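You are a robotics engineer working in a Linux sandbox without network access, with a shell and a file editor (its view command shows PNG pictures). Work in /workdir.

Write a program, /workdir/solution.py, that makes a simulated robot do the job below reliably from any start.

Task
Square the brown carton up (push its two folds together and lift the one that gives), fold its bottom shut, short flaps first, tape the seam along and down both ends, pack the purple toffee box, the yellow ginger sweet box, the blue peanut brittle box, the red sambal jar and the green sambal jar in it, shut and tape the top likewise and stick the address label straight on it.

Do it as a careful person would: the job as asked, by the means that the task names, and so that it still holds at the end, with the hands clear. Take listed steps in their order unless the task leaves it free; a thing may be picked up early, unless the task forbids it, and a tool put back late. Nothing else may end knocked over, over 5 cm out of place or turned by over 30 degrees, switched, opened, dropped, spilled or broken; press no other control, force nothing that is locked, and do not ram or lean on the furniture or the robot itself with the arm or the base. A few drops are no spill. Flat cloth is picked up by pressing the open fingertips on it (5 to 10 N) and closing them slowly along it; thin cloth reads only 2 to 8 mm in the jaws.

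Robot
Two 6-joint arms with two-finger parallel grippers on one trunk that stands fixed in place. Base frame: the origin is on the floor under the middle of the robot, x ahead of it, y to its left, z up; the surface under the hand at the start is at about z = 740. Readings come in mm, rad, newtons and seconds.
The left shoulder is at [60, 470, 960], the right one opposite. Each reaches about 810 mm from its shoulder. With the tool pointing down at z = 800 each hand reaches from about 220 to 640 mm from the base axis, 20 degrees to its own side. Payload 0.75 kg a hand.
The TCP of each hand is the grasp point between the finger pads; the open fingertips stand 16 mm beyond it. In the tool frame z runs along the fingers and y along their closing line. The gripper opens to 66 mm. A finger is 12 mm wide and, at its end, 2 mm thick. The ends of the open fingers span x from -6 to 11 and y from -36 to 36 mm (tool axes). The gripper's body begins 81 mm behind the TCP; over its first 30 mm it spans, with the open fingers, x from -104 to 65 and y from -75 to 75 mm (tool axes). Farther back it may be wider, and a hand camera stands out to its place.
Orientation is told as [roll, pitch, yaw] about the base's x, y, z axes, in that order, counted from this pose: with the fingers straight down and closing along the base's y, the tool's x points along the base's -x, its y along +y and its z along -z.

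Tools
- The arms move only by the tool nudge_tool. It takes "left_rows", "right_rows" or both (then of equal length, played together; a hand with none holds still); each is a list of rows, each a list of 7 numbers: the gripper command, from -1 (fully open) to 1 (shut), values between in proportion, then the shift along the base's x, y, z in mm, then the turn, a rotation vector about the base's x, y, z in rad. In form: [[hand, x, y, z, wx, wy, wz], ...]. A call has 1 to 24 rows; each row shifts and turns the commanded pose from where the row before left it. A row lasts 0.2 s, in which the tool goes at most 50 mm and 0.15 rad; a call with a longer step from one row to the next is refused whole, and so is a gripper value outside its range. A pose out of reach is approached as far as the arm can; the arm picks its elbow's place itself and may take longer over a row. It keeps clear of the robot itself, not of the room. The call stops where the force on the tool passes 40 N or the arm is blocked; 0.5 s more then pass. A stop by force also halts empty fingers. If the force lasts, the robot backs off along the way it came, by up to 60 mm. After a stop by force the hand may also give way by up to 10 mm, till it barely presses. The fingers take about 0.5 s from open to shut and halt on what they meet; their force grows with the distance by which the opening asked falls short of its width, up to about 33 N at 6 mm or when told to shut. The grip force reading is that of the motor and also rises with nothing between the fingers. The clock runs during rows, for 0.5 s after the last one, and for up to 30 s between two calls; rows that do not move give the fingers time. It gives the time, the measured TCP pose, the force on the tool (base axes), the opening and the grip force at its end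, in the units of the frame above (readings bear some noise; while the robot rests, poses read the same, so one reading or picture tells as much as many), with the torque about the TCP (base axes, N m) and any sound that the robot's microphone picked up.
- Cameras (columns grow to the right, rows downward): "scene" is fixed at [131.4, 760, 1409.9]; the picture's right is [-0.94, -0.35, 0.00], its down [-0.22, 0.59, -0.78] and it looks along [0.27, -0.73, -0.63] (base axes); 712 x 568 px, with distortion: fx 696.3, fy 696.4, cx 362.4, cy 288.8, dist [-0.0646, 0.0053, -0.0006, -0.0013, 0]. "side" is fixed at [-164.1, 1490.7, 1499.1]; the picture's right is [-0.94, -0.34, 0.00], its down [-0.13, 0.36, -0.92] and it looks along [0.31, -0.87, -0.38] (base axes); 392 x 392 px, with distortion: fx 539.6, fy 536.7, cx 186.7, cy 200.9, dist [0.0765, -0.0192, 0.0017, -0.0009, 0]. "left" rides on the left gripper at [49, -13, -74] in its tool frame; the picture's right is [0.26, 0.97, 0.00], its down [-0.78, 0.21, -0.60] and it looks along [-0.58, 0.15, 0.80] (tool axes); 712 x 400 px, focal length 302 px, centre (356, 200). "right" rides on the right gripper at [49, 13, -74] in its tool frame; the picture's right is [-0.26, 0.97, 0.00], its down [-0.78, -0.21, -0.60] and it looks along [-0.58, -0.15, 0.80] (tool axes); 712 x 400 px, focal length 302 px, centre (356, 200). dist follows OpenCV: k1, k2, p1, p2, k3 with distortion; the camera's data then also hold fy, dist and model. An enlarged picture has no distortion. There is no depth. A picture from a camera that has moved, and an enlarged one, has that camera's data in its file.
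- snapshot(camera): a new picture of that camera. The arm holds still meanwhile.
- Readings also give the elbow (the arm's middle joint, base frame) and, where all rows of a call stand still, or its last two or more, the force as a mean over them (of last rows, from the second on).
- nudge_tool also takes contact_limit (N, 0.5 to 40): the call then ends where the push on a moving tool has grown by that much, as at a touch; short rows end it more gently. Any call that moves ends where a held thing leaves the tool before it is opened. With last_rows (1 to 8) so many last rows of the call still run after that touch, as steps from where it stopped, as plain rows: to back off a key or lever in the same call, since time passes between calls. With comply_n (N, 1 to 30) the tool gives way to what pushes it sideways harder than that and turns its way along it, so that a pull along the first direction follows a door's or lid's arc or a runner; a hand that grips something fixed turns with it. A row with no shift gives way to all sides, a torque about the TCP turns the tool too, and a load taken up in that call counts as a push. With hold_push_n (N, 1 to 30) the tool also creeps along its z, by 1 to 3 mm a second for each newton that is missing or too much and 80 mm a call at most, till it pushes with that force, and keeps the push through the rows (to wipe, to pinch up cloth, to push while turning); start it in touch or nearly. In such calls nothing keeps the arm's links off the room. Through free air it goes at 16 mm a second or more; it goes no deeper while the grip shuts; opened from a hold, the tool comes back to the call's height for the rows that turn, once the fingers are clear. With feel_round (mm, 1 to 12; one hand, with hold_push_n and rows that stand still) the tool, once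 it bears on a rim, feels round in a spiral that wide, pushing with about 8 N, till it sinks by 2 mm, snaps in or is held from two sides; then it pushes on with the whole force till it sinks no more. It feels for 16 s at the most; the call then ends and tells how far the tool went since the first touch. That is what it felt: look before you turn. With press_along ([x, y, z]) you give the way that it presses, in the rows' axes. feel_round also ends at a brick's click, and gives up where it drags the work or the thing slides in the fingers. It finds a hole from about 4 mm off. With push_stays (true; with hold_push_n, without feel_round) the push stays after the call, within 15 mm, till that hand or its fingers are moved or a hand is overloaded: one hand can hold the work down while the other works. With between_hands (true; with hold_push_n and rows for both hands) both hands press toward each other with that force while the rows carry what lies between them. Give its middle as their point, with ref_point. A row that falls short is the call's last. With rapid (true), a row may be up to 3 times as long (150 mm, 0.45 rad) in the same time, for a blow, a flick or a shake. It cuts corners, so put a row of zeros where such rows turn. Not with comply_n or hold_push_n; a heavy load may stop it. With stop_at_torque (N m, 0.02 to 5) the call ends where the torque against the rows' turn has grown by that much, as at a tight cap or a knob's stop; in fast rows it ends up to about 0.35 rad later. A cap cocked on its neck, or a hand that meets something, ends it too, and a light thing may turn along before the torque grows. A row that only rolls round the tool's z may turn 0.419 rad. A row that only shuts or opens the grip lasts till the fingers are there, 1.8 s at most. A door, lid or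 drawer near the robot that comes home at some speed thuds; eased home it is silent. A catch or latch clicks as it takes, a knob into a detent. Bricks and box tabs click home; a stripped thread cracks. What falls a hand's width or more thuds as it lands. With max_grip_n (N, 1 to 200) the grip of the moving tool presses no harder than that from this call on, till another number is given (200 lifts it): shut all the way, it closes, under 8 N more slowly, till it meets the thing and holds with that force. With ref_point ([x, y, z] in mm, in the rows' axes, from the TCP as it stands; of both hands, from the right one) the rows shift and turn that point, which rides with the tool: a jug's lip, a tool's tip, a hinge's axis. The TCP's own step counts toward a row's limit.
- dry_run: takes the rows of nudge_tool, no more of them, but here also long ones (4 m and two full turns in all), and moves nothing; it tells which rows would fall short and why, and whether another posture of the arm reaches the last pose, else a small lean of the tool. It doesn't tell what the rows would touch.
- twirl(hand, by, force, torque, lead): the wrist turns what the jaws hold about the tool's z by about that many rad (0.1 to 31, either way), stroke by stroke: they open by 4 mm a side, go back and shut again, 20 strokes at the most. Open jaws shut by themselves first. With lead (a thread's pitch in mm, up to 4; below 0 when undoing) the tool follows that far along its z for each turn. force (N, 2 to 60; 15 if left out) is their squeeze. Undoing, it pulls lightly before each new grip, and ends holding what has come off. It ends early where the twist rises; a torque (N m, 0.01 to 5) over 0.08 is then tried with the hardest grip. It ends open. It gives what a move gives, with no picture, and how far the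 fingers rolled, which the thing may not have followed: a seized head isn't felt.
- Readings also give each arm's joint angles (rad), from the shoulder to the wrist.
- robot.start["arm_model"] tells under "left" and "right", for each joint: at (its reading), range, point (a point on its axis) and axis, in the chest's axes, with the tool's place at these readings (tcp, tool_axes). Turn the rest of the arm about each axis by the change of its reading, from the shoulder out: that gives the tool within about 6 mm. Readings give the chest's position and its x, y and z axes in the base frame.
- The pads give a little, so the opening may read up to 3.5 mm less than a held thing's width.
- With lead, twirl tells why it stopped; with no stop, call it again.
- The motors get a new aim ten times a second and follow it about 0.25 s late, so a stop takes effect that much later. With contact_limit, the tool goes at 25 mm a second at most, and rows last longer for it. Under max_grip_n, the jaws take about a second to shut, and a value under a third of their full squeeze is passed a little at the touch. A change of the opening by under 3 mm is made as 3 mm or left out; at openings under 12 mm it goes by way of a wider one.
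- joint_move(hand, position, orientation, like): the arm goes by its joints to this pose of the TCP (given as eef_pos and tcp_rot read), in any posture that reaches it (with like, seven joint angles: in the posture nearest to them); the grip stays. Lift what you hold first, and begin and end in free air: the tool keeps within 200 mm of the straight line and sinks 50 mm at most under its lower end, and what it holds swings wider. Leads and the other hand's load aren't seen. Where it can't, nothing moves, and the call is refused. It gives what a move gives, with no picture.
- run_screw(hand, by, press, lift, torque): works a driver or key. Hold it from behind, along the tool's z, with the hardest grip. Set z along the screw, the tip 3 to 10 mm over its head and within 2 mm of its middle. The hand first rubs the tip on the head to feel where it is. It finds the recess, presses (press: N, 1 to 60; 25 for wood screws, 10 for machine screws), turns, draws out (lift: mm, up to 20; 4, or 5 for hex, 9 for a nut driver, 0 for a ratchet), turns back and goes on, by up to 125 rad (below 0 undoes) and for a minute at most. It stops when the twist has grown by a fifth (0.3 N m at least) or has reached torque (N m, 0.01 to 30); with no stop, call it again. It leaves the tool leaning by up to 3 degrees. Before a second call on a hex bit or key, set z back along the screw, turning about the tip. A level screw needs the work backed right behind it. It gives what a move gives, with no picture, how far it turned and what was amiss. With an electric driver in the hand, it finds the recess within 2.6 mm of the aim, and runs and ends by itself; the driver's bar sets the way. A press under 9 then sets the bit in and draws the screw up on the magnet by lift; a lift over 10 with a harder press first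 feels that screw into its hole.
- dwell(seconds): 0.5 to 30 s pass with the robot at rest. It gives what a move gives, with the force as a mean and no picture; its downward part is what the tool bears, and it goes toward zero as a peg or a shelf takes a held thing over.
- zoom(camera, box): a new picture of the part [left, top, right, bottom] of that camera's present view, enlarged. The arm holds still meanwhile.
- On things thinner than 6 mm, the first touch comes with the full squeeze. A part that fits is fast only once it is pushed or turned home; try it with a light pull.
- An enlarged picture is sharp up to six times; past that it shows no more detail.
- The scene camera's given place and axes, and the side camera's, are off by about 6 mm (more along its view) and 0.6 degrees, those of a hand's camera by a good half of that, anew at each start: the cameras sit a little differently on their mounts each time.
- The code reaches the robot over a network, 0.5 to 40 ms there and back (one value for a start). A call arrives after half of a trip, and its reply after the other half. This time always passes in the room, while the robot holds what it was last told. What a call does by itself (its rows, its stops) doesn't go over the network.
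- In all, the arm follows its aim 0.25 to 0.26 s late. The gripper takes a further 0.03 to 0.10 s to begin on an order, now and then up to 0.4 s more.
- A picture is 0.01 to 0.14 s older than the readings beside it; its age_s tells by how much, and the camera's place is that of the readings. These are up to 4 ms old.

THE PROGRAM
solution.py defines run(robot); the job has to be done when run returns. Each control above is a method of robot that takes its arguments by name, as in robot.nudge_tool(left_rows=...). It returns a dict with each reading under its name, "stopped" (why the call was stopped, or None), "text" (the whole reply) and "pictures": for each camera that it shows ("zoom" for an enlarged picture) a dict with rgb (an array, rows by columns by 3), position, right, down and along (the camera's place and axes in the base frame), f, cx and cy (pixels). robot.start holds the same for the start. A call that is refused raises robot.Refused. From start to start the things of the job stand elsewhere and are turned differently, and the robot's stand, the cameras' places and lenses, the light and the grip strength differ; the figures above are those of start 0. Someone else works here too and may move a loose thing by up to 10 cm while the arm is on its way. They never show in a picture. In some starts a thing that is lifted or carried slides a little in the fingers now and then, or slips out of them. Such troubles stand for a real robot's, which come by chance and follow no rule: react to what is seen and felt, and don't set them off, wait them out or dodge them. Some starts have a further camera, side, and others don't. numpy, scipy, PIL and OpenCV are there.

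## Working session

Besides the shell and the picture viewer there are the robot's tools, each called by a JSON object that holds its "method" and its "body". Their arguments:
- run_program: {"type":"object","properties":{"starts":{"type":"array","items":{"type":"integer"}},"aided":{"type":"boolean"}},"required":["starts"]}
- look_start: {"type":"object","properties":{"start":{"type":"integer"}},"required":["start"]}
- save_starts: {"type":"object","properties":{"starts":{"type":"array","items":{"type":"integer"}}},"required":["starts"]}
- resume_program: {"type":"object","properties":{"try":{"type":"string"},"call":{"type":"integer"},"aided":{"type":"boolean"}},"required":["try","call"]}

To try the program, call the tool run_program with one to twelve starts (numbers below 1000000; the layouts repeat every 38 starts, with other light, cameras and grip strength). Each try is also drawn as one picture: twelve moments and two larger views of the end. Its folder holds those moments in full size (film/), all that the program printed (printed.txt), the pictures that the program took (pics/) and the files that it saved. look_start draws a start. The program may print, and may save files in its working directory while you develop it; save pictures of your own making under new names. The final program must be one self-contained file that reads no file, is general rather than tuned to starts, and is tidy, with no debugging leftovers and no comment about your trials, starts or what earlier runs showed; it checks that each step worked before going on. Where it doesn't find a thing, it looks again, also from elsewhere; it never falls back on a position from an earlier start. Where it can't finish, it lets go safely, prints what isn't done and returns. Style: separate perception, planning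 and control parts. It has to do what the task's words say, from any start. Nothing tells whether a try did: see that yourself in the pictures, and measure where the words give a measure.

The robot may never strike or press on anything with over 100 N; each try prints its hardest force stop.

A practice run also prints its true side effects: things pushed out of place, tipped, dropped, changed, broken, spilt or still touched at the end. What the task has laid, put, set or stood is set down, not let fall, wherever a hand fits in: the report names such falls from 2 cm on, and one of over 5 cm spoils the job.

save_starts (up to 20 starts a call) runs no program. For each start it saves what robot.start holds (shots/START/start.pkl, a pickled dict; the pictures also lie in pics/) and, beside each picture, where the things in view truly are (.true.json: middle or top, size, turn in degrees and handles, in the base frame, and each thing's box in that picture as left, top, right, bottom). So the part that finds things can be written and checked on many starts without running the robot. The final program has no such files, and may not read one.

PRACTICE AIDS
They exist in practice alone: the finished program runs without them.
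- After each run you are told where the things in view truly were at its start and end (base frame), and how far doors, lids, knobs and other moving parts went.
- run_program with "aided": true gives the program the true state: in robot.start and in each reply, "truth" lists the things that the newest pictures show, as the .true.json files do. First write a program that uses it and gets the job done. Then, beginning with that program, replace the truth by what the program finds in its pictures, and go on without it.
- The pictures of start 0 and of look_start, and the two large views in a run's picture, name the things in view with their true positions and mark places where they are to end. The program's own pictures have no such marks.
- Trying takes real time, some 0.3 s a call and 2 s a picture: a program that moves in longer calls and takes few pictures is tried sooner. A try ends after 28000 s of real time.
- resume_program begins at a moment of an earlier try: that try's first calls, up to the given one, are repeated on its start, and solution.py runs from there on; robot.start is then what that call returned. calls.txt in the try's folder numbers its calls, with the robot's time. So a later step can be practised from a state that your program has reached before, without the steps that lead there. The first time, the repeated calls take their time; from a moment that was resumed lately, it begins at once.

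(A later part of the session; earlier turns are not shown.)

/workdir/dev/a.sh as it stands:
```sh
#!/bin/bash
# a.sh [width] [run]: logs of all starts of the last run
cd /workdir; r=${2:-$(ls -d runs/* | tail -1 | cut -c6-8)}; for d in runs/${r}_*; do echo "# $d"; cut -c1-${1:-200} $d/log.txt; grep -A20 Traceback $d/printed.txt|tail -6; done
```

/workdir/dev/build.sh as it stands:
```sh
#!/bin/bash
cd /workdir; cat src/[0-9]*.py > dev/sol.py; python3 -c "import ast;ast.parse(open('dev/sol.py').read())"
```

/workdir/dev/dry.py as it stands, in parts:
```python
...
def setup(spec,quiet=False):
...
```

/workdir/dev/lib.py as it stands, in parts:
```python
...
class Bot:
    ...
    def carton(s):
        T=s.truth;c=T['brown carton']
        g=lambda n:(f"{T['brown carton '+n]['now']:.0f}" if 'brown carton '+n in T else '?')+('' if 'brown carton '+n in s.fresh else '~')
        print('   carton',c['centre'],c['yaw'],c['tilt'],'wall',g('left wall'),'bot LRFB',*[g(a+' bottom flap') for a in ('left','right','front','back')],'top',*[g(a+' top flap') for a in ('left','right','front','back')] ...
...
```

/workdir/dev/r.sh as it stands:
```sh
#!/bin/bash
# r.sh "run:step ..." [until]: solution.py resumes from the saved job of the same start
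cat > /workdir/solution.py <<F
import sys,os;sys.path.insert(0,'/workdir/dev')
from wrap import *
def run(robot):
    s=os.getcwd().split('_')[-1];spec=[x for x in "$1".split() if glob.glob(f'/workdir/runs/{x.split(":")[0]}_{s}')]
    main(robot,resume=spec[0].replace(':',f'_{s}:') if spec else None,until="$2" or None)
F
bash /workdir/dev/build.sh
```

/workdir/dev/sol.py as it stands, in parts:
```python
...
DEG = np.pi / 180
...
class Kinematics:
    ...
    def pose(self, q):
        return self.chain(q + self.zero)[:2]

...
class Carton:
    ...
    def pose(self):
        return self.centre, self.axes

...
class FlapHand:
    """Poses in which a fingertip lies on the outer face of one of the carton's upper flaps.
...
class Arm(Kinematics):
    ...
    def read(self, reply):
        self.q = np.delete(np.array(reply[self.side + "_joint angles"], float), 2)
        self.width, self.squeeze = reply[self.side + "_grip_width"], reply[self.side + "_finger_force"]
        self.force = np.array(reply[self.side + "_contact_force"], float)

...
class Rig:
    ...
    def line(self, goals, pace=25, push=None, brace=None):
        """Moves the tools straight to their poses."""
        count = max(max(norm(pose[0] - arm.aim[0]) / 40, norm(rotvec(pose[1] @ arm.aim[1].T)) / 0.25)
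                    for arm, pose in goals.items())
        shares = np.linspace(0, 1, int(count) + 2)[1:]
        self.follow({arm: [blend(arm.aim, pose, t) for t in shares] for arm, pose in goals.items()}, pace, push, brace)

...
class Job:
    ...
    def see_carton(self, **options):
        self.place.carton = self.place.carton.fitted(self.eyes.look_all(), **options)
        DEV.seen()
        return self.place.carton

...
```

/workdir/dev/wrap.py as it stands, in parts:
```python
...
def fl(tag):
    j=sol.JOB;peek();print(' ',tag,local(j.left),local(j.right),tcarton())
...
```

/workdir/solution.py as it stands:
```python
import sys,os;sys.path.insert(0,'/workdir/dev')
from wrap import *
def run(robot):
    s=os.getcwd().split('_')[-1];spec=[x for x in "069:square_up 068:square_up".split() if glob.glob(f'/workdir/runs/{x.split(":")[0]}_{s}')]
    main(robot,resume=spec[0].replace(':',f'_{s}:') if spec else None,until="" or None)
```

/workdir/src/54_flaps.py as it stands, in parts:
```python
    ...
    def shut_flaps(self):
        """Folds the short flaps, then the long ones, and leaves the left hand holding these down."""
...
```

```bash
cd /workdir; cat src/52_square.py src/54_flaps.py src/90_steps.py dev/wrap.py dev/dry.py dev/t4.py
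```

```text
    def square_up(self):
        """Pushes the folds together, lifts the one that gives and bends the creases on until they rest square."""
        for bite in (4.0, 5.0, 3.2, 4.4, 5.6):
            self.place_blank()
            hands = FoldHands(self.left, self.right, self.place.blank, bite)
            opened = self.open_blank(hands)
            if opened:
                self.bend_over(hands)
            self.left.point = self.right.point = TIP
            if opened:
                self.watch()
                self.see_carton(corner=True, reach=20)
                return
        raise Trouble("the flat carton would not open")

    def open_blank(self, hands):
        """The left fingertips are a stop for one fold; the right outer fingertip bites into the other and lifts it."""
        rig, left, right, u = self.rig, self.left, self.right, hands.u
        left.open_to(0)
        right.open_to(hands.GAP)
        a, b = self.place.blank.place - u * 216, self.place.blank.place + u * 218 + Z * 3.5
        for arm, pose in ((left, hands.stop(a + Z * 45)), (right, hands.lifter(b + Z * 45))):
            rig.go(arm, best_way(arm, [(0, [pose], None)])[2], self.place.obstacles(), 12)
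        rig.line({left: hands.stop(a + Z * 14), right: hands.lifter(b + Z * 14)})
        rig.settle(left, right, within=2.5, tries=2)
        rig.follow({left: [hands.stop(a)], right: [hands.lifter(b)]})
        rig.press({left: (-Z, 4), right: (-Z, 4)})
        a = left.where
        b = at_height(a + u * 412, right.where[2])
        rig.ease(left, right)
        span = 0.0
        for lift, newtons in ((0, 5), (0, 10), (0, 17), (10, 18), (22, 17), (40, 13), (60, 10), (78, 8)):
            rig.follow({left: [hands.stop(a)], right: [hands.lifter(b + Z * lift, hands.steep - lift / 8)]}, 6,
                       {left: (-Z, 5), right: (-u, newtons)}, {left: u * max(0, newtons - 4), right: -Z * 4 * (lift == 0)})
            DEV.sq('l', lift, right.miss)
            span = span if lift else norm(right.where - left.where)
            if span < 394:
                break
        else:
            if norm(right.where - left.where) < span - 4.5:
                return True
            rig.follow({right: [hands.lifter(b + u * 4 + Z * 6)]}, 10)
        rig.line({arm: shifted(arm.now, Z * 70 + u * 15 * arm.sign) for arm in rig.arms})
        return False

    def bend_over(self, hands):
        """Raises the short walls and leans them well past upright, so that they spring back square."""
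        rig, left, right, u = self.rig, self.left, self.right, hands.u
        a = left.where
        hinge = a + u * 2 * HALF_LENGTH + Z * BOARD
        done = np.arctan2(right.where[2] - hinge[2], (right.where - hinge) @ u) / DEG
        rig.ease(left, right)
        for degrees in (43, 56, 68, 80, 90):
            arc = np.linspace(done, degrees, 3)[1:]
            shifts = [u * np.interp(t, (30, 85), (0, 115)) for t in arc]
            radial = mix(u, Z, degrees * DEG)
            rig.follow({right: [hands.on_arc(hinge + s, t) for t, s in zip(arc, shifts)],
                        left: [hands.stop(a + s, np.interp(t, (40, 80), (52, 43))) for t, s in zip(arc, shifts)]},
                       10, {right: (-radial, 7)}, {left: u * 8 - Z * 2, right: cross(radial, hands.v) * degrees / 28})
            DEV.sq('a', degrees, right.miss)
            done = degrees
        hinge = at_height(left.where + u * 2 * HALF_LENGTH, hinge[2])
        for degrees in (96, 112):
            radial = mix(u, Z, degrees * DEG)
            rig.follow({right: [hands.on_arc(hinge, degrees)]}, 10, {right: (-radial, 13)}, {right: cross(radial, hands.v) * 4})
            if degrees < 100:
                rig.follow({left: [shifted(left.aim, Z * 15 - u * 50), shifted(left.aim, Z * 110 - u * 160)]}, 35)
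            DEV.sq('a', degrees, right.miss)
        for degrees in (124, 134, 134):
            rig.follow({right: [hands.on_arc(hinge, degrees)]}, 10, brace={right: -Z * 10})
            hinge = hinge - flat(right.miss)
            DEV.sq('a', degrees, right.miss)
        rig.wait(4)
        rig.follow({right: [hands.on_arc(hinge, t, more) for t, more in ((125, 2), (112, 6), (100, 12), (90, 25), (90, 90))]}, 12)
        self.place.carton = Carton(at_height(hinge - u * HALF_LENGTH, TABLE + BOARD + HALF_WIDTH),
                                   np.column_stack([u, Z, -hands.v]), np.pi / 2)

    def see_carton(self, **options):
        self.place.carton = self.place.carton.fitted(self.eyes.look_all(), **options)
        DEV.seen()
        return self.place.carton

    def stand_up(self):
        """Pinches the uppermost bottom flap of the lying carton and stands the carton on its top flaps."""
        rig, left, carton = self.rig, self.left, self.place.carton
        u, v = carton.axes[:, 0], -carton.axes[:, 2]
        hinge, onward, normal = carton.flap(3, 0.0)
        axes = frame(mix(v, u, 37 * DEG), x=-u)
        grasp = hinge + onward * 64 + normal * BOARD / 2 - u * 35, axes
        left.open_to(50)
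        before = shifted(grasp, -axes[:, 2] * 60)
        rig.go(left, best_way(left, [(0, [before, grasp], None)])[2], self.place.obstacles(), 15)
        rig.settle(left, within=4, tries=2)
        rig.line({left: grasp})
        rig.settle(left, within=2.5, tries=2)
        rig.set_fingers({left: 0})
        if not 1 < left.width < 6:
            raise Trouble("the flap was missed")
        turn, path = wrap(WORK_YAW - carton.yaw), []
        for t in np.linspace(0, 1, 16)[1:]:
            pitch = np.interp(t, (0.1, 0.75), (0, 90)) * DEG
            low = (HALF_WIDTH + BOARD) * np.cos(pitch) + (HALF_HEIGHT + FLAP) * np.sin(pitch)
            centre = at_height(carton.centre + (WORK_PLACE - carton.centre) * t, TABLE + low + np.interp(t, (0, 0.1, 0.75, 1), (0, 30, 30, 14)))
            path.append(shifted(turned(grasp, rot_z(turn * np.interp(t, (0.4, 1), (0, 1))) @ rot(-u * pitch), carton.centre), centre - carton.centre))
        rig.follow({left: path[:8]})
        rig.follow({left: path[8:]})
        rig.settle(left, within=4, tries=2)
        rig.line({left: shifted(path[-1], -Z * 15)}, 8)
        held = left.width > 1
        rig.set_fingers({left: 50})
        rig.line({left: shifted(path[-1], -path[-1][1][:, 2] * 50)})
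        self.place.carton = Carton(at_height(WORK_PLACE, TABLE + FLAP + HALF_HEIGHT), rot_z(WORK_YAW), carton.corner)
        self.watch()
        self.see_carton(corner=True, flaps=SHORT + LONG)

    def take_flaps(self, *hands):
        """Lowers the open fingers over the edges of standing flaps."""
        rig, above = self.rig, {}
        for hand in hands:
            hand.arm.open_to(hand.gap)
            above[hand.arm] = hand.pose(hand.degrees, 108)
            rig.go(hand.arm, best_way(hand.arm, [(0, [above[hand.arm]], None)])[2], self.place.obstacles(), 10)
        rig.settle(*above, within=3.5, tries=2)
        rig.line({hand.arm: hand.pose(hand.degrees) for hand in hands})

    def bend_flaps(self, hands, stages, holding=()):
        """Folds flaps through the stages (in degrees) while other hands hold theirs."""
        for degrees in stages:
            paths = {hand.arm: [hand.pose(t) for t in np.linspace(hand.degrees, degrees, 4)[1:]] for hand in hands}
            self.rig.follow(paths, 12, brace={hand.arm: hand.resistance(degrees) for hand in hands})
            for hand in hands:
                hand.degrees, hand.carton.upper[hand.k] = degrees, max(0, degrees) * DEG
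            DEV.fl(degrees)

    def shut_flaps(self):
        """Folds the short flaps, then the long ones, and leaves the left hand holding these down."""
        rig, left, right, carton = self.rig, self.left, self.right, self.place.carton
        near = FlapHand(left, carton, 0, 32, 20, ((0, 14, 0), (60, 24, 0), (90, 18, -4)), -1)
        far = FlapHand(right, carton, 1, 0, 0, ((0, 18, -20), (55, 24, -14), (95, 22, 0), (140, 14, 0)))
        self.take_flaps(near, far)
        self.bend_flaps([near, far], (20, 45, 70, 92))
        self.bend_flaps([far], (110, 128, 142, 142))
        rig.wait(8)
        rig.follow({right: [far.pose(t) for t in (125, 105, 85)] + [shifted(far.pose(85), Z * 70)]})
        carton.upper[1] = np.pi / 2
        DEV.fl('far')
        front = FlapHand(right, carton, 2, 36, 50, ((0, 4, 0), (40, 16, 0), (90, 30, 0)), -1)
        self.take_flaps(front)
        self.bend_flaps([front], (20, 45, 70, 88))
        rig.follow({left: [near.pose(84), shifted(near.pose(80), Z * 80 - carton.axes[:, 0] * 30)]})
        DEV.fl('near')
        front.gap = 1
        right.open_to(0)
        rig.follow({right: [front.pose(88, 60)]}, 6, brace={right: front.resistance(70)})
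        back = FlapHand(left, carton, 3, 40, -65, ((0, 2, -28), (40, 14, -28), (90, 20, -28)))
        self.take_flaps(back)
        self.bend_flaps([back], (20, 45, 70, 88))
        rig.follow({left: [back.pose(90, 65, 0)]}, 6, brace={left: -Z * 8})
        DEV.fl('both')
        rig.follow({right: [shifted(right.aim, Z * 30), shifted(right.aim, Z * 90 - carton.axes[:, 1] * 60)], left: [left.aim] * 2}, 12, brace={left: -Z * 14})
        carton.upper[:] = np.pi / 2
        DEV.fl('end')

    STEPS = ("survey", "clear_room", "square_up", "stand_up", "shut_flaps")
"""development wrapper: counts calls, keeps the truth, pickles the job after each step"""
import sys,pickle,time,traceback,glob
import sol
from sol import *
np.set_printoptions(precision=1,suppress=True,linewidth=170)
TRUTH={};FRESH=set()
class Proxy:
    def __init__(s,r,n=0): s._r=r;s.n=n;s.start=r.start;s.Refused=r.Refused;s.t=r.start.get('time',0);s.note(r.start)
    def note(s,o):
        if 'truth' in o:
            FRESH.clear()
            for t in o['truth']: TRUTH[t['name']]=t;FRESH.add(t['name'])
        s.t=o.get('time',s.t);return o
    def __getattr__(s,k):
        f=getattr(s._r,k)
        def g(**kw):
            s.n+=1;o=s.note(f(**kw))
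            ex=[l for l in o['text'].split('\n') if 'reach' in l or 'short' in l or l.startswith('heard') and 'rip' not in l]
            if o.get('stopped') or ex: print(f'  [{s.n}]',o.get('stopped') or '',' / '.join(ex)[:200])
            return o
        return g
REC=[]
_take=Rig.take
def take(self,reply):
    _take(self,reply)
    for a in self.arms:
        if a.sent is not None: REC.append((a.side,a.sent.copy(),a.q.copy(),a.force.copy(),np.array(reply[a.side+'_wrist_torque'])))
Rig.take=take
def save(job,name):
    pickle.dump(REC,open('rec.pkl','wb'))
    r=job.rig.robot;held=[o for o in vars(job).values() if getattr(o,'robot',None) is r]
    for o in held: o.robot=None
    pickle.dump((job,r.n,TRUTH),open(f'st_{name}.pkl','wb'))
    for o in held: o.robot=r
def load(spec):
    run,name=spec.split(':');return pickle.load(open(glob.glob(f'/workdir/runs/{run}*/st_{name}.pkl')[0],'rb'))
def tcarton():
    T=TRUTH;c=T.get('brown carton')
    if not c: return ''
    g=lambda n:(f"{T['brown carton '+n]['now']:.0f}" if 'brown carton '+n in T else '?')+('' if 'brown carton '+n in FRESH else '~')
    return f"T{[int(x) for x in c['centre']]} {c['yaw']:.0f}/{c['tilt']} w{g('left wall')},{g('right wall')} B "+' '.join(g(a+' bottom flap') for a in ('left','right','front','back'))+' T '+' '.join(g(a+' top flap') for a in ('left','right','front','back'))
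def tthings(job):
    o=''
    for t in job.place.goods+[job.place.blank]:
        n=t.name if 'flat' not in t.name else 'brown carton';T=TRUTH.get(n)
        if T: o+=f" {n[:4]}{t.place[:2].round()}{(t.place-vec(*T['centre'])-(heading(T['yaw']*DEG)*85 if 'brown' in n else 0))[:2].round()}{'' if n in FRESH else '~'}"
    return o.replace('.','')
def wall():
    w=[(TRUTH[n]['now'] if 'back' not in n else 180-TRUTH[n]['now']) for n in ('brown carton left wall','brown carton right wall','brown carton back wall') if n in FRESH]
    return w[0] if w else -1
def peek():
    sol.JOB.rig.robot.snapshot(camera='scene')
def sq(tag,val,miss):
    j=sol.JOB;I=lambda v:np.round(v).astype(int)
    if tag in 'lawe': peek()
    c=TRUTH['brown carton'];print(tag,val,'R',I(j.right.where),miss,I(j.right.force),'L',I(j.left.where),I(j.left.force),f"th{wall():.0f} t{c['tilt']}",I(c['centre']),c['yaw'])
def mcarton(c=None):
    c=c or sol.JOB.place.carton;I=lambda v:np.round(v).astype(int)
    return f'M{I(c.centre)} yaw{c.yaw/DEG:.0f} cor{c.corner/DEG:.0f} up{I(c.upper/DEG)} lo{I(c.lower/DEG)} sh{getattr(c,"share",0):.2f}'
def seen():
    print('  ',mcarton(),'|',tcarton())
def local(arm):
    c=sol.JOB.place.carton;I=lambda v:np.round(v).astype(int);return f"{arm.side[0].upper()}{I((arm.where-c.centre)@c.axes)}m{I(arm.miss@c.axes)}F{I(arm.force@c.axes)}"
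def fl(tag):
    j=sol.JOB;peek();print(' ',tag,local(j.left),local(j.right),tcarton())
def main(robot,resume=None,until=None,then=None,steps=None):
    sys.stdout=open('log.txt','w',buffering=1);t0=time.time();todo=list(Job.STEPS)
    if resume:
        job,n,T=load(resume);TRUTH.update(T);p=Proxy(robot,n)
        for o in vars(job).values():
            if hasattr(o,'robot'): o.robot=p
        name=resume.split(':')[1]
        name={'place_blank':'clear_room'}.get(name,name)
        if name in todo: todo=todo[todo.index(name)+1:]
    else: p=Proxy(robot);job=Job(p)
    if steps is not None: todo=steps
    sol.DEV=sys.modules[__name__];sol.JOB=job
    try:
        for name in todo:
            getattr(job,name)();save(job,name);print(f'== {name} call {p.n} sim {p.t:.0f} real {time.time()-t0:.0f}',tcarton())
            if name==until: break
        if then: then(job);save(job,'then');print('== then',p.n)
    except Exception:
        print(traceback.format_exc()[-900:]);save(job,'fail');print('== fail',p.n)
        for c in ('scene',): p.snapshot(camera=c);print(tcarton())
"""kinematic dry run of steps from a saved job"""
import sys;sys.path.insert(0,'/workdir/dev')
import wrap,sol
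from wrap import *
class Dry:
    def __getattr__(s,k): return lambda *a,**kw:None
def setup(spec,quiet=False):
    job,n,T=load(spec);sol.DEV=Dry();sol.JOB=job;rig=job.rig;rig.calls=0
    def play(self,ways,pace,**o):
        self.calls+=1
    def report(arms,tag,err=0):
        c=job.place.carton;o=tag
        for a in arms:
            pts,r=arm_balls(a,a.q);body=slice(10,21)
            cl=(c.distance(pts)-r) if c else np.zeros(len(r))+99
            ot=rig.other(a)
            o+=f" {a.side[0]} q{(a.q/DEG).round().astype(int)} mg{joint_margin(a.q):.2f} body{cl[body].min():.0f} link{cl[-6:].min():.0f} st{arm_clearance(a,a.q,STAND):.0f} ob{arm_clearance(a,a.q,job.place.obstacles(c,job.place.gun)[3:]):.0f}"
        o+=f" apart{arm_clearance(rig.left,rig.left.q,[Block((0,0,-9000),(1,1,1))],arm_balls(rig.right,rig.right.q))+10:.0f}"+(f' ERR{err:.0f}' if err>2 else '')
        if not quiet or err>2: print(o)
    def follow(self,paths,pace=25,push=None,brace=None):
        self.calls+=1;err=0
        for a,ps in paths.items():
            for p in ps:
                a.goal=a.nearest(a.goal,p,a.point);g=a.pose(a.goal);err=max(err,norm(g[0]+g[1]@a.point-p[0]-p[1]@a.point),norm(rotvec(g[1]@p[1].T))/DEG)
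            a.q=a.goal.copy();a.width=(1-a.grip)*33
        report(paths,'f',err)
    def swing(self,ways,pace=46):
        self.calls+=1
        for a,w in ways.items(): a.goal=np.array(w[-1]);a.q=a.goal.copy();a.width=(1-a.grip)*33
        report(ways,f's{len(w)}')
    def fingers(self,gaps,newtons=200):
        for a,g in gaps.items(): a.open_to(g);a.width=max(g,3)
    Rig.play=play;Rig.follow=follow;Rig.swing=swing;Rig.set_fingers=fingers;Rig.wait=lambda s,t:None
    Job.see_carton=lambda s,**k:s.place.carton
    for a in rig.arms: a.q=a.goal.copy()
    return job
from dry import *
j=setup('069_start26:square_up');j.stand_up();print('FLAPS');j.shut_flaps();print(j.rig.calls)
```

```bash
cd /workdir; bash dev/a.sh 220 070; ls runs/070_start26 runs/070_start26/pics | head -60; cat dev/pv.py; ls runs | tail -30
```

```text
# runs/070_start26
   M[403 -83 876] yaw-39 cor83 up[14 -5 -2 -1] lo[0 0 0 0] sh0.99 | T[342, -147, 876] -38/90 w82~,82 B -0~ 0 0 -1~ T -0~ 0~ 0~ 0~
== stand_up call 165 sim 214 real 31 T[342, -147, 876] -38/90 w82~,82 B -0~ 0 0 -1~ T -0~ 0~ 0~ 0~
  20 L[-86  19  98]m[ 3 -3 17]F[-5  2 -1] R[102   3 108]m[6 0 0]F[ 0 -1  0] T[304, -125, 876] -45/90 w85,85 B 12 0 -1 -1 T -0~ 0 0~ 0~
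  45 L[-59  15  94]m[ 0 -3  8]F[-2  1  1] R[81  5 97]m[ 2  0 -3]F[ 0 -1  0] T[304, -120, 876] -40/90 w85,85 B 12 0 -1 -1 T -0~ 0 0~ 0~
  70 L[-45  13  73]m[ 2 -2  6]F[-5  2 -2] R[63  6 69]m[-2  2  4]F[-1 -4 -1] T[297, -111, 876] -36/90 w85,85 B 12 0 -1 -1 T -0~ 0 0~ 0~
  92 L[-41   7  47]m[4 3 6]F[-6  2  0] R[62  6 46]m[-12   3   5]F[-1 -5 -1] T[296, -110, 876] -36/90 w85,85 B 12 0 -1 -1 T -0~ 0 0~ 0~
  110 L[-41   7  48]m[4 3 6]F[-4  3  0] R[61 10 45]m[-11  -2 -14]F[ 1  0 16] T[299, -107, 876] -36/90 w85,85 B 12 0 -1 -1 T -0~ 0 0~ 0~
  128 L[-41   7  48]m[4 3 6]F[-4  2  1] R[74 16 44]m[-15  -8 -32]F[ 0  2 35] T[309, -107, 883] -36/90 w85,85 B 12 7 -1 -1 T -0~ 0 0~ 0~
  [183] stopped in row 4 (right hand): the force on the tool passed its limit at 41 N (the readings are from after the stop); the commanded pose is now the measured one 
{name} call {p.n} sim {p.t:.0f} real {time.time()-t0:.0f}',tcarton())
    ~~~~~~~~~~~~~~~~~^^
  File "/workdir/dev/sol.py", line 1422, in shut_flaps
    self.bend_flaps([far], (110, 128, 142, 142))
    ~~~~~~~~~~~~~~~^^^^^^^^^^^^^^^^^^^^^^^^^^^^^
  File "/workdir/dev/sol.py", line 1410, in bend_flaps
    self.rig.follow(paths, 12, brace={hand.arm: hand.resistance(degrees) for hand in hands})
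    ~~~~~~~~~~~~~~~^^^^^^^^^^^^^^^^^^^^^^^^^^^^^^^^^^^^^^^^^^^^^^^^^^^^^^^^^^^^^^^^^^^^^^^^^
  File "/workdir/dev/sol.py", line 1035, in follow
    self.play(ways, pace)
    ~~~~~~~~~^^^^^^^^^^^^
  File "/workdir/dev/sol.py", line 1004, in play
    raise Trouble("an arm was stopped: " + str(reply["stopped"]))
sol.Trouble: an arm was stopped: stopped in row 4 (right hand): the force on the tool passed its limit at 41 N (the readings are from after the stop); the commanded pose is now the measured one

== fail 183
T[306, -102, 876] -37/90 w86,86 B 12 -0 -0 -1 T -0~ 0 0~ 0~
runs/070_start26:
calls.txt
film
film.png
log.txt
pics
printed.txt
rec.pkl
solution.py
st_fail.pkl
st_stand_up.pkl

runs/070_start26/pics:
177_right.json
177_right.png
191_scene.json
191_scene.png
192_left.json
192_left.png
193_right.json
193_right.png
200_scene.json
200_scene.png
202_scene.json
202_scene.png
204_scene.json
204_scene.png
206_scene.json
206_scene.png
208_scene.json
208_scene.png
210_scene.json
210_scene.png
212_scene.json
212_scene.png
"""pv.py run source first count [crop x0 y0 x1 y1]: montage of a run's pictures"""
import sys,glob,cv2,numpy as np
run,src=sys.argv[1:3];f=sorted(glob.glob(f'/workdir/runs/{run}*/pics/*_{src}.png'),key=lambda p:int(p.split('/')[-1].split('_')[0]))
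sel=sys.argv[3];f=[f[int(i)] for i in sel.split(',')] if ',' in sel else f[slice(*[int(x) if x else None for x in sel.split(':')])]
ims=[]
for x in f:
    im=cv2.imread(x)
    if len(sys.argv)>4:
        x0,y0,x1,y1=map(int,sys.argv[4:8]);im=im[y0:y1,x0:x1]
    w=int(sys.argv[8]) if len(sys.argv)>8 else 400
    im=cv2.resize(im,(w,im.shape[0]*w//im.shape[1]),interpolation=cv2.INTER_AREA if im.shape[1]>w else cv2.INTER_CUBIC);cv2.putText(im,x.split('/')[-1][:-4],(4,14),0,.5,(0,255,255),1);ims.append(im)
n=min(len(ims),max(1,1600//w));ims+=[ims[0]*0]*(-len(ims)%n)
cv2.imwrite('/workdir/dev/v.png',np.vstack([np.hstack(ims[i:i+n]) for i in range(0,len(ims),n)]))
057_start13
057_start26
057_start3
057_start36
057_start5
057_start9
058_start0
058_start13
058_start26
058_start3
058_start36
058_start9
059_start10
059_start13
059_start26
059_start3
060_start3
061_start3
062_start26
062_start33
063_start13
063_start26
063_start33
064_start33
065_start33
066_start33
067_start33
068_start13
069_start26
070_start26
```

View /workdir/start0/pics/000_scene.png

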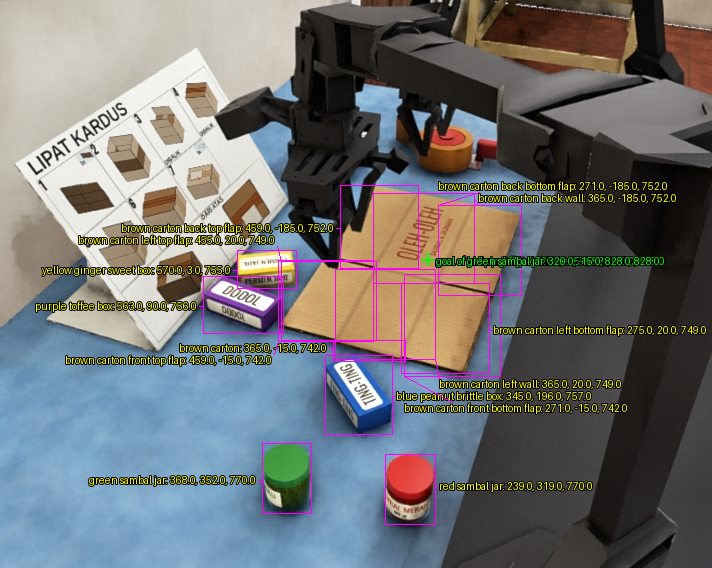

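```bash
cd /workdir; python3 dev/pv.py 070 scene 0:8 200 40 600 380 400; sed -n 160,190p runs/070_start26/calls.txt | cut -c1-160
```

```text
160 209.3 s nudge_tool
161 210.6 s nudge_tool
162 213.5 s nudge_tool
163 213.5 s snapshot
164 213.6 s snapshot
165 213.7 s snapshot
166 217.5 s nudge_tool
167 220.2 s nudge_tool
168 220.9 s nudge_tool
169 221.9 s nudge_tool
170 222.8 s nudge_tool
171 224.8 s nudge_tool
172 224.8 s snapshot
173 226.1 s nudge_tool
174 226.1 s snapshot
175 227.7 s nudge_tool
176 227.7 s snapshot
177 228.8 s nudge_tool
178 228.8 s snapshot
179 230.0 s nudge_tool
180 230.0 s snapshot
181 231.3 s nudge_tool
182 231.4 s snapshot
183 233.1 s nudge_tool
184 233.1 s snapshot
```

View /workdir/dev/v.png

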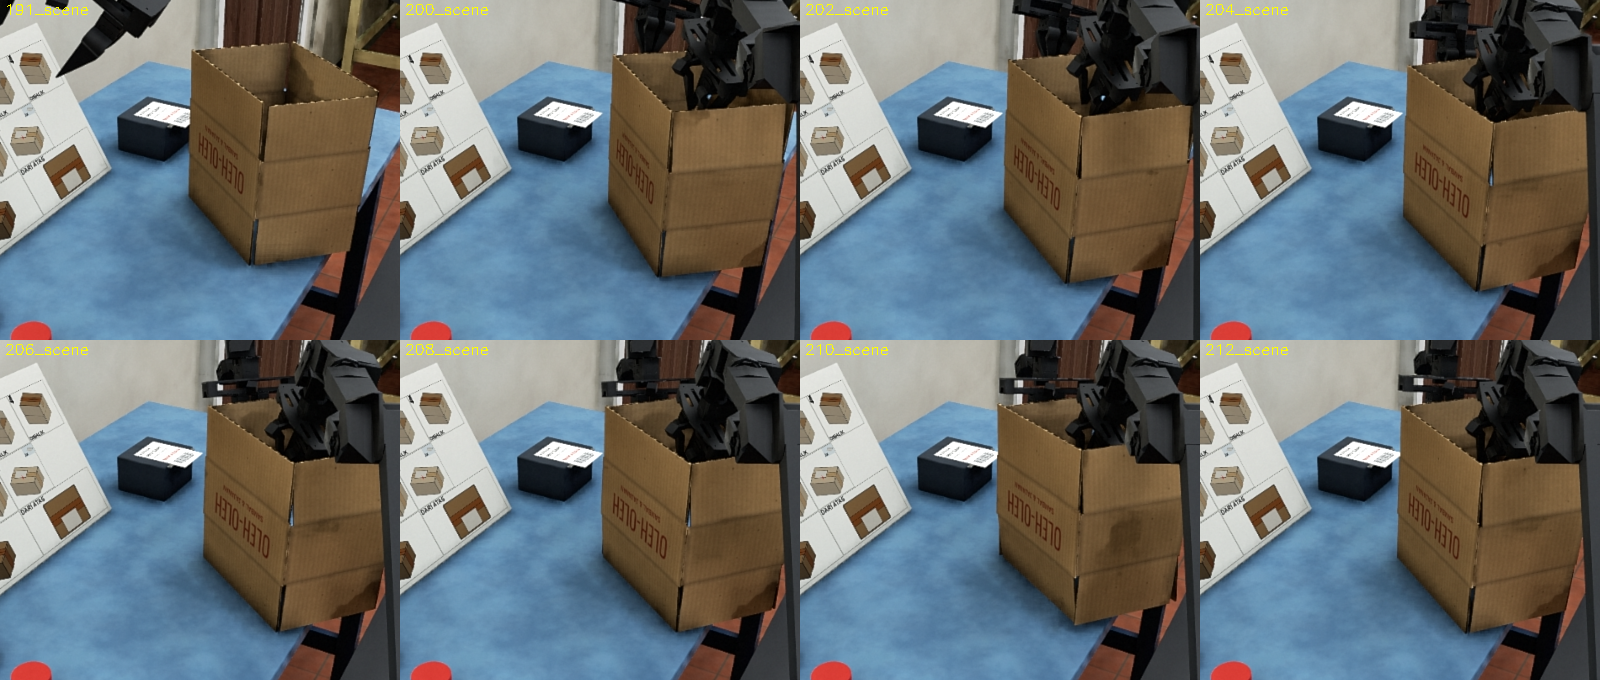

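```bash
cd /workdir; python3 - <<'E'
import re
p='src/54_flaps.py';s=open(p).read()
s=s.replace("self.see_carton(corner=True, flaps=SHORT + LONG)","self.see_carton(corner=True)")
s=s.replace("        near = FlapHand(left, carton, 0, 32","        carton.upper[:] = 0\n        near = FlapHand(left, carton, 0, 32")
s=s.replace("        rig.line({hand.arm: hand.pose(hand.degrees) for hand in hands})\n","        rig.line({hand.arm: hand.pose(hand.degrees) for hand in hands})\n        DEV.fl('take')\n")
open(p,'w').write(s)
E
bash dev/r.sh "070:stand_up"
```

```text
(no output)
```

{"method": "resume_program", "body": {"try": "070_start26", "call": 165, "aided": true}}

```text
start 26: the program ran to its end; ended at 228 s after 14 calls; force stops 0; side effects: paket left is still touched; paket left bottom is still touched; paket back bottom is still touched; paket right bottom is still touched; paket front bottom is still touched; picture: runs/071_start26/film.png
truly, at the start (base frame, mm): brown carton middle [465.0, 85.0, 742.0], turned -90.0 degrees; purple toffee box middle [489.0, 298.0, 756.0], turned -166.0 degrees; brown carton inside top [420.0, 85.0, 828.0], turned -90.0 degrees; yellow ginger sweet box middle [442.0, 471.0, 755.0], turned 134.0 degrees; blue peanut brittle box middle [679.0, 365.0, 757.0], turned 179.0 degrees; red sambal jar middle [332.0, 299.0, 770.0], turned 37.0 degrees; green sambal jar middle [319.0, 446.0, 770.0], turned -176.0 degrees; address label middle [685.0, -250.0, 815.0], turned -90.0 degrees; brown carton back bottom flap middle [371.0, -85.0, 752.0], turned to 0.0 degrees (shut 90.0, open 0.0); brown carton front bottom flap middle [371.0, 85.0, 742.0], turned to 0.0 degrees (shut 90.0, open 0.0); brown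 carton left bottom flap middle [375.0, 120.0, 749.0], turned to 0.0 degrees (shut 90.0, open 0.0); brown carton back wall middle [465.0, -85.0, 752.0], turned to 178.0 degrees (shut 90.0, open 0.0); brown carton left wall middle [465.0, 120.0, 749.0], turned to 2.0 degrees (shut 90.0, open 0.0); brown carton back top flap middle [559.0, -85.0, 752.0], turned to 0.0 degrees (shut 90.0, open 0.0); brown carton front top flap middle [559.0, 85.0, 742.0], turned to 0.0 degrees (shut 90.0, open 0.0); brown carton left top flap middle [555.0, 120.0, 749.0], turned to 0.0 degrees (shut 90.0, open 0.0)
truly, at the end (base frame, mm): brown carton middle [350.0, -96.0, 876.0], turned -2.0 degrees; purple toffee box middle [542.0, 531.0, 756.0], turned -90.0 degrees; brown carton inside top [353.0, -9.0, 921.0], turned -2.0 degrees; yellow ginger sweet box middle [442.0, 471.0, 755.0], turned 134.0 degrees; blue peanut brittle box middle [679.0, 365.0, 757.0], turned 179.0 degrees; red sambal jar middle [528.0, 396.0, 770.0], turned 15.0 degrees; green sambal jar middle [319.0, 446.0, 770.0], turned -176.0 degrees; address label middle [685.0, -250.0, 815.0], turned -90.0 degrees; brown carton front bottom flap middle [350.0, -95.0, 970.0], turned to 0.6 degrees (shut 90.0, open 0.0); brown carton left bottom flap middle [311.0, -64.0, 966.0], turned to -0.9 degrees (shut 90.0, open 0.0); brown carton left wall middle [311.0, -65.0, 876.0], turned to 17.7 degrees (shut 90.0, open 0.0); brown carton back bottom flap middle [514.0, -44.0, 970.0], turned to -1.5 degrees (shut 90.0, open 0.0); brown carton right bottom flap middle [552.0, -75.0, 966.0], turned to 1.7 degrees (shut 90.0, open 0.0); brown carton back wall middle [514.0, -45.0, 876.0], turned to 162.3 degrees (shut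 90.0, open 0.0); brown carton right wall middle [552.0, -76.0, 876.0], turned to 17.7 degrees (shut 90.0, open 0.0); brown carton front top flap middle [350.0, -96.0, 783.0], turned to -0.2 degrees (shut 90.0, open 0.0)
truly, parts that move: brown carton back bottom flap turns from 90 (shut) to 0 (open) degrees: 0 at the start, -2.8 to 0.1 on the way, -1.5 at the end; brown carton front bottom flap turns from 90 (shut) to 0 (open) degrees: 0 at the start, -2.7 to 0.6 on the way, 0.6 at the end; brown carton left bottom flap turns from 90 (shut) to 0 (open) degrees: 0 at the start, -0.9 to 8.7 on the way, -0.9 at the end; brown carton back wall turns from 90 (shut) to 0 (open) degrees: 178 at the start, 89.5 to 178 on the way, 162.3 at the end; brown carton left wall turns from 90 (shut) to 0 (open) degrees: 2 at the start, 2 to 90.5 on the way, 17.7 at the end; brown carton back top flap turns from 90 (shut) to 0 (open) degrees: 0 at the start, 0 to 0.1 on the way, 0.1 at the end; brown carton front top flap turns from 90 (shut) to 0 (open) degrees: 0 at the start, -0.2 to 0 on the way, -0.2 at the end; brown carton left top flap turns from 90 (shut) to 0 (open) degrees: 0 at the start, 0 to 0 on the way, -0 at the end
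```

```bash
cd /workdir; bash dev/a.sh 170
```

```text
# runs/071_start26
  take L[-119   22  117]m[ 0 -2 -2]F[ 1 -1  2] R[148  -2 108]m[-3  0  1]F[0 2 0] T[342, -147, 876] -38/90 w82,82 B -0 0 0 -1 T -0~ 0 0~ 0~
  20 L[-84  17 116]m[ 1 -2  0]F[-5  2  0] R[111   2 105]m[-3  0  3]F[ 2 -1  0] T[363, -122, 876] -22/90 w62,62 B 8 6 -2 -1 T -0~ 0 0~ 0~
  45 L[-60  12 101]m[1 0 1]F[-3  1  1] R[84  6 98]m[-1 -1 -4]F[ 2 -1  2] T[356, -102, 876] -16/90 w33,33 B 4 2 -2 -1 T -0 0~ 0~ 0~
  70 L[-44  10  82]m[ 1  1 -3]F[-10   2   6] R[73  8 78]m[-12   0  -6]F[ 4 -3  8] T[347, -98, 876] -13/90 w22,22 B 0 4 -3 -3 T -0 0~ 0~ 0~
  [178] stopped in row 4 (left hand): the held thing left the tool; the commanded pose is now the measured one 
ain
    getattr(job,name)();save(job,name);print(f'== {name} call {p.n} sim {p.t:.0f} real {time.time()-t0:.0f}',tcarton())
    ~~~~~~~~~~~~~~~~~^^
  File "/workdir/dev/sol.py", line 1423, in shut_flaps
    self.bend_flaps([near, far], (20, 45, 70, 92))
    ~~~~~~~~~~~~~~~^^^^^^^^^^^^^^^^^^^^^^^^^^^^^^^
  File "/workdir/dev/sol.py", line 1411, in bend_flaps
    self.rig.follow(paths, 12, brace={hand.arm: hand.resistance(degrees) for hand in hands})
    ~~~~~~~~~~~~~~~^^^^^^^^^^^^^^^^^^^^^^^^^^^^^^^^^^^^^^^^^^^^^^^^^^^^^^^^^^^^^^^^^^^^^^^^^
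  File "/workdir/dev/sol.py", line 1035, in follow
    self.play(ways, pace)
    ~~~~~~~~~^^^^^^^^^^^^
  File "/workdir/dev/sol.py", line 1004, in play
    raise Trouble("an arm was stopped: " + str(reply["stopped"]))
sol.Trouble: an arm was stopped: stopped in row 4 (left hand): the held thing left the tool; the commanded pose is now the measured one

== fail 178
T[350, -96, 876] -2/90 w18,18 B -1 2 1 -2 T -0~ 0~ -0 0~
```

```bash
cd /workdir; wc -l dev/steps.py; grep -n "^def " dev/steps.py; cat runs/033*/solution.py | head -30; cut -c1-170 runs/033*/log.txt 2>/dev/null | head -50
```

```text
69 dev/steps.py
2:def th_true(b):
7:def square(b,top=144,shift=100,el=50,P0=25):
import sys;sys.path.insert(0,'/workdir/dev')
from lib import *
def run(robot):
    b=boot(robot);cam=b.snap('scene')
    M,s,n,w=box_true(b);print(M,s,n,w);sd={'left':-1,'right':1};d=Rz(w*D)@s;o0=np.cross(d,Z)
    def fp(h,a,r=66):
        o=unit(o0+s)*sd[h];H=M+s*sd[h]*120+Z*47;lean=np.interp(a,(0,60,130),(10,26,22))*D
        R=frame(-Z*np.cos(lean)-o*np.sin(lean),x=n if h=='right' else -n)
        R=frame(R[:,2],y=o*np.sign(R[:,1]@o))
        t=H+r*(Z*np.cos(a*D)-o*np.sin(a*D))+3.7*(o*np.cos(a*D)+Z*np.sin(a*D))
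        return t-R@A(2,16*np.sign(R[:,1]@o),16),R
    b.g={h:0.03 for h in SH}
    for h in SH: print(path_margin(h,[fp(h,a) for a in range(-10,100,10)]))
    P={h:fp(h,-8) for h in SH}
    jgo(b,{h:(P[h][0]+Z*42,P[h][1]) for h in SH})
    settle(b,P,n=1)
    a0=-8
    for a1 in (10,20,35,60,90,20):
        b.path({h:[fp(h,a) for a in np.linspace(a0,a1,int(abs(a1-a0)/7)+1)[1:]] for h in SH});a0=a1
        b.zoom_at('scene',M+Z*50,200,cam);b.carton()
[363.7 -57.9 876. ] [ 0.7 -0.7  0. ] [ 0.7  0.7 -0. ] 79.5
[(np.float64(0.73), array([ 1.1,  0.4,  1.3, -0.1,  1.3,  1.9])), (np.float64(-0.03), array([ 1.1,  0.4,  1.3,  3.1, -1.3, -1.2]))]
[(np.float64(-0.02), array([0.6, 0.6, 0.9, 0.2, 1.7, 3. ])), (np.float64(0.09), array([ 0.6,  0.6,  0.9, -3. , -1.7, -0.1]))]
!!margin right [0.6 0.6 0.7 0.2 1.9 3.1]
 t=72.9 | l p=[ 280.6   20.1 1045. ] dp=[ 4.5 -3.6 -3.4] dR=[ 2.6 -0.7 -0. ] F=[ 2.7 -4.9  0.5] w=32.3/0 | r p=[ 451.2 -145.8 1045.3] dp=[-0.1 -6.4 -3.1] dR=[-1.9  1.1  1
 t=73.8 | l p=[ 279.5   22.  1003.4] dp=[ 3.4 -1.7 -3. ] dR=[ 2.7 -0.6  0.1] F=[ 1.9 -4.7  0.5] w=32.3/0 | r p=[ 451.8 -144.1  994.2] dp=[  0.5  -4.7 -12.2] dR=[-2.4  1.9
 t=74.5 | l p=[ 274.5   22.  1005.7] dp=[ 1.6 -3.2 -3.4] dR=[ 2.9 -0.6  0. ] F=[ 2.  -3.6 -0.7] w=32.3/0 | r p=[ 452.1 -140.7 1004.9] dp=[  1.3  -5.5 -12.4] dR=[-2.4  1.8
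 t=75.4 | l p=[ 284.5   10.1 1010.9] dp=[-5.   1.   3.1] dR=[ 2.4  0.2 -0. ] F=[-2.   6.1 -1. ] w=32.7/1 | r p=[ 440.4 -134.4 1006.1] dp=[ 2.5 -9.5 -1.7] dR=[-2.1  0.6  1
   carton [295.0, -113.0, 877.0] -42.0 90 wall 80 bot LRFB 6 4 0 -1 top 1~ 0 ?~ -0~
 t=76.2 | l p=[ 291.1    3.2 1009.9] dp=[-5.4  1.7  4. ] dR=[ 2.7  0.2 -0.2] F=[-4.7  5.4  1.1] w=33.0/1 | r p=[ 437.5 -129.2 1004.9] dp=[  6.7 -11.9  -1. ] dR=[-2.1  0.2
   carton [298.0, -115.0, 876.0] -42.0 90 wall 81 bot LRFB 14 11 0 -1 top 1~ 0 ?~ -0~
 t=77.1 | l p=[ 300.1  -10.8 1007.4] dp=[-6.2 -1.8  7.8] dR=[ 2.1 -0.1 -0.4] F=[-2.6  2.8  2.4] w=33.3/2 | r p=[ 430.7 -120.5 1000.1] dp=[  9.6 -13.7   0.5] dR=[-2.   0.2
   carton [304.0, -123.0, 877.0] -41.0 90 wall 84 bot LRFB 23 28 -0 -1 top 1~ 0 ?~ -0~
 t=78.3 | l p=[316.  -27.  988.5] dp=[-2.5 -4.7  7.9] dR=[ 1.3 -0.8 -0.2] F=[ 0.  -2.1  6.2] w=32.3/0 | r p=[ 417.7 -106.   983.2] dp=[  8.9 -12.5   2.6] dR=[-1.7 -0.3  0
   carton [304.0, -124.0, 876.0] -41.0 90 wall 85 bot LRFB 50 58 -3 -4 top 1~ 0 ?~ -0~
 t=79.6 | l p=[326.7 -30.8 957.7] dp=[ 0.5 -0.2  9.8] dR=[ 1.1 -1.   0.6] F=[-0.3  1.   2.9] w=32.3/0 | r p=[407.4 -95.8 954.1] dp=[  6.3 -10.6   6.2] dR=[-1.   0.2  0.4]
   carton [306.0, -122.0, 876.0] -41.0 90 wall 88 bot LRFB 79 89 -2 -2 top 1~ 0 ?~ -0~
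 t=82.2 | l p=[298.2   0.7 998.3] dp=[ 1.7 -0.8 -7.6] dR=[ 3.3 -0.2  0.7] F=[-0.2  0.6 -1.7] w=32.7/0 | r p=[ 427.  -120.8 1003. ] dp=[-3.8 -3.5 -2.9] dR=[-1.5  1.4  1.6]
   carton [304.0, -122.0, 876.0] -42.0 90 wall 88 bot LRFB 35 37 -1 -2 top 1~ 0 ?~ -0~
```

```bash
cd /workdir; python3 dev/pv.py 071 scene 0:8 200 40 600 380 320
```

```text
(no output)
```

View /workdir/dev/v.png

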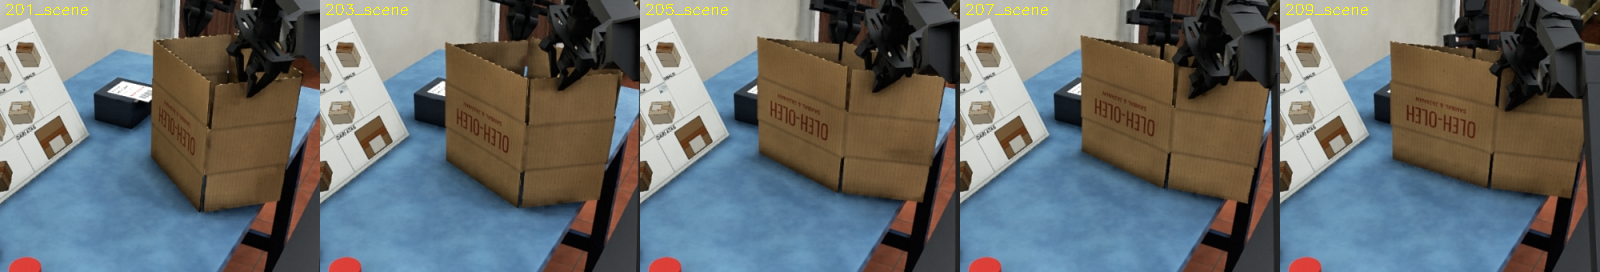

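```bash
cd /workdir; python3 - <<'E'
p='src/54_flaps.py';s=open(p).read()
s=s.replace("""far = FlapHand(right, carton, 1, 0, 0, ((0, 18, -20), (55, 24, -14), (95, 22, 0), (140, 14, 0)))""",
"""far = FlapHand(right, carton, 1, 32, 20 + (90 - carton.corner / DEG), ((0, 14, -14), (60, 24, -16), (95, 20, -20), (140, 2, -22)), -1)""")
open(p,'w').write(s)
E
bash dev/build.sh; cat > dev/t4.py <<'E'
from dry import *
j=setup('070_start26:stand_up');j.shut_flaps();print(j.rig.calls)
E
cd dev; python3 t4.py
```

```text
s1 l q[ 63  24  60  -3  81 -75] mg0.63 body107 link213 st195 ob293 apart402
s1 r q[ 29  40  33  15  97 -12] mg0.16 body93 link155 st168 ob307 apart160
f l q[ 62  25  66  -3  74 -75] mg0.73 body65 link179 st193 ob290 r q[ 29  37  48  15  86 -15] mg0.41 body51 link137 st174 ob287 apart143
f l q[ 62  31  57  -3  73 -76] mg0.57 body57 link163 st183 ob279 r q[ 32  34  53  18  83 -14] mg0.50 body44 link135 st178 ob302 apart84
f l q[ 61  33  56  -4  68 -76] mg0.56 body42 link150 st179 ob275 r q[ 33  33  58  22  79 -15] mg0.59 body32 link121 st180 ob305 apart53
f l q[ 61  38  54  -6  66 -75] mg0.51 body22 link126 st171 ob267 r q[ 34  32  65  24  72 -18] mg0.61 body23 link101 st182 ob305 apart24
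f l q[ 62  44  45  -7  72 -75] mg0.37 body10 link103 st157 ob255 r q[ 36  30  73  23  63 -19] mg0.64 body17 link82 st185 ob303 apart-2
f r q[ 38  30  77  17  56 -15] mg0.65 body16 link69 st186 ob293 apart-2
f r q[40 30 81  9 49 -9] mg0.65 body7 link55 st186 ob283 apart-6
f r q[41 30 82  3 46 -5] mg0.64 body-1 link45 st185 ob274 apart-3
f r q[41 30 82  3 46 -5] mg0.64 body-1 link45 st185 ob274 apart-3
f r q[ 36  29  60  22  77 -13] mg0.62 body58 link145 st187 ob341 apart18
s3 r q[42 11 79 -1 87 82] mg0.62 body106 link206 st212 ob444 apart54
f r q[42 13 84 -1 80 82] mg0.74 body64 link172 st210 ob419 apart37
f r q[42 16 80  0 75 82] mg0.83 body63 link165 st206 ob394 apart24
f r q[42 16 83  1 64 82] mg0.90 body50 link166 st206 ob373 apart11
f r q[42 15 90  3 51 80] mg0.90 body49 link180 st207 ob353 apart-1
f r q[42 15 96  5 41 78] mg0.92 body62 link192 st208 ob342 apart6
f l q[ 63  34  45  -7  80 -76] mg0.37 body91 link187 st177 ob274 apart41
f r q[ 41  12 103   6  37  76] mg0.97 body62 link195 st211 ob361 apart60
s1 l q[53 24 64 -4 63 13] mg0.69 body77 link192 st195 ob286 apart111
f l q[54 24 70 -5 56 15] mg0.74 body42 link162 st194 ob285 apart101
f l q[56 25 69  0 55 14] mg0.73 body44 link161 st193 ob285 apart76
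f l q[57 26 71  7 51 10] mg0.71 body34 link154 st192 ob284 apart62
f l q[57 28 73 10 47  8] mg0.69 body32 link157 st189 ob282 apart57
f l q[57 29 76 14 43  5] mg0.67 body43 link174 st188 ob280 apart61
f l q[ 64  33  68 -13  52  29] mg0.59 body47 link174 st179 ob278 apart42
f r q[ 40  -4 104   6  51  77] mg1.21 body168 link292 st222 ob450 l q[ 64  33  68 -13  52  29] mg0.59 body47 link174 st179 ob278 apart82
28
```

```bash
cd /workdir; python3 - <<'E'
p='src/54_flaps.py';s=open(p).read()
s=s.replace("((0, 14, 0), (60, 24, 0), (90, 18, -4)), -1)","((0, 14, 0), (60, 25, 0), (90, 27, -4)), -1)")
s=s.replace("(95, 20, -20), (140, 2, -22)","(95, 23, -20), (140, 4, -22)")
open(p,'w').write(s)
E
bash dev/r.sh "070:stand_up"
```

```text
(no output)
```

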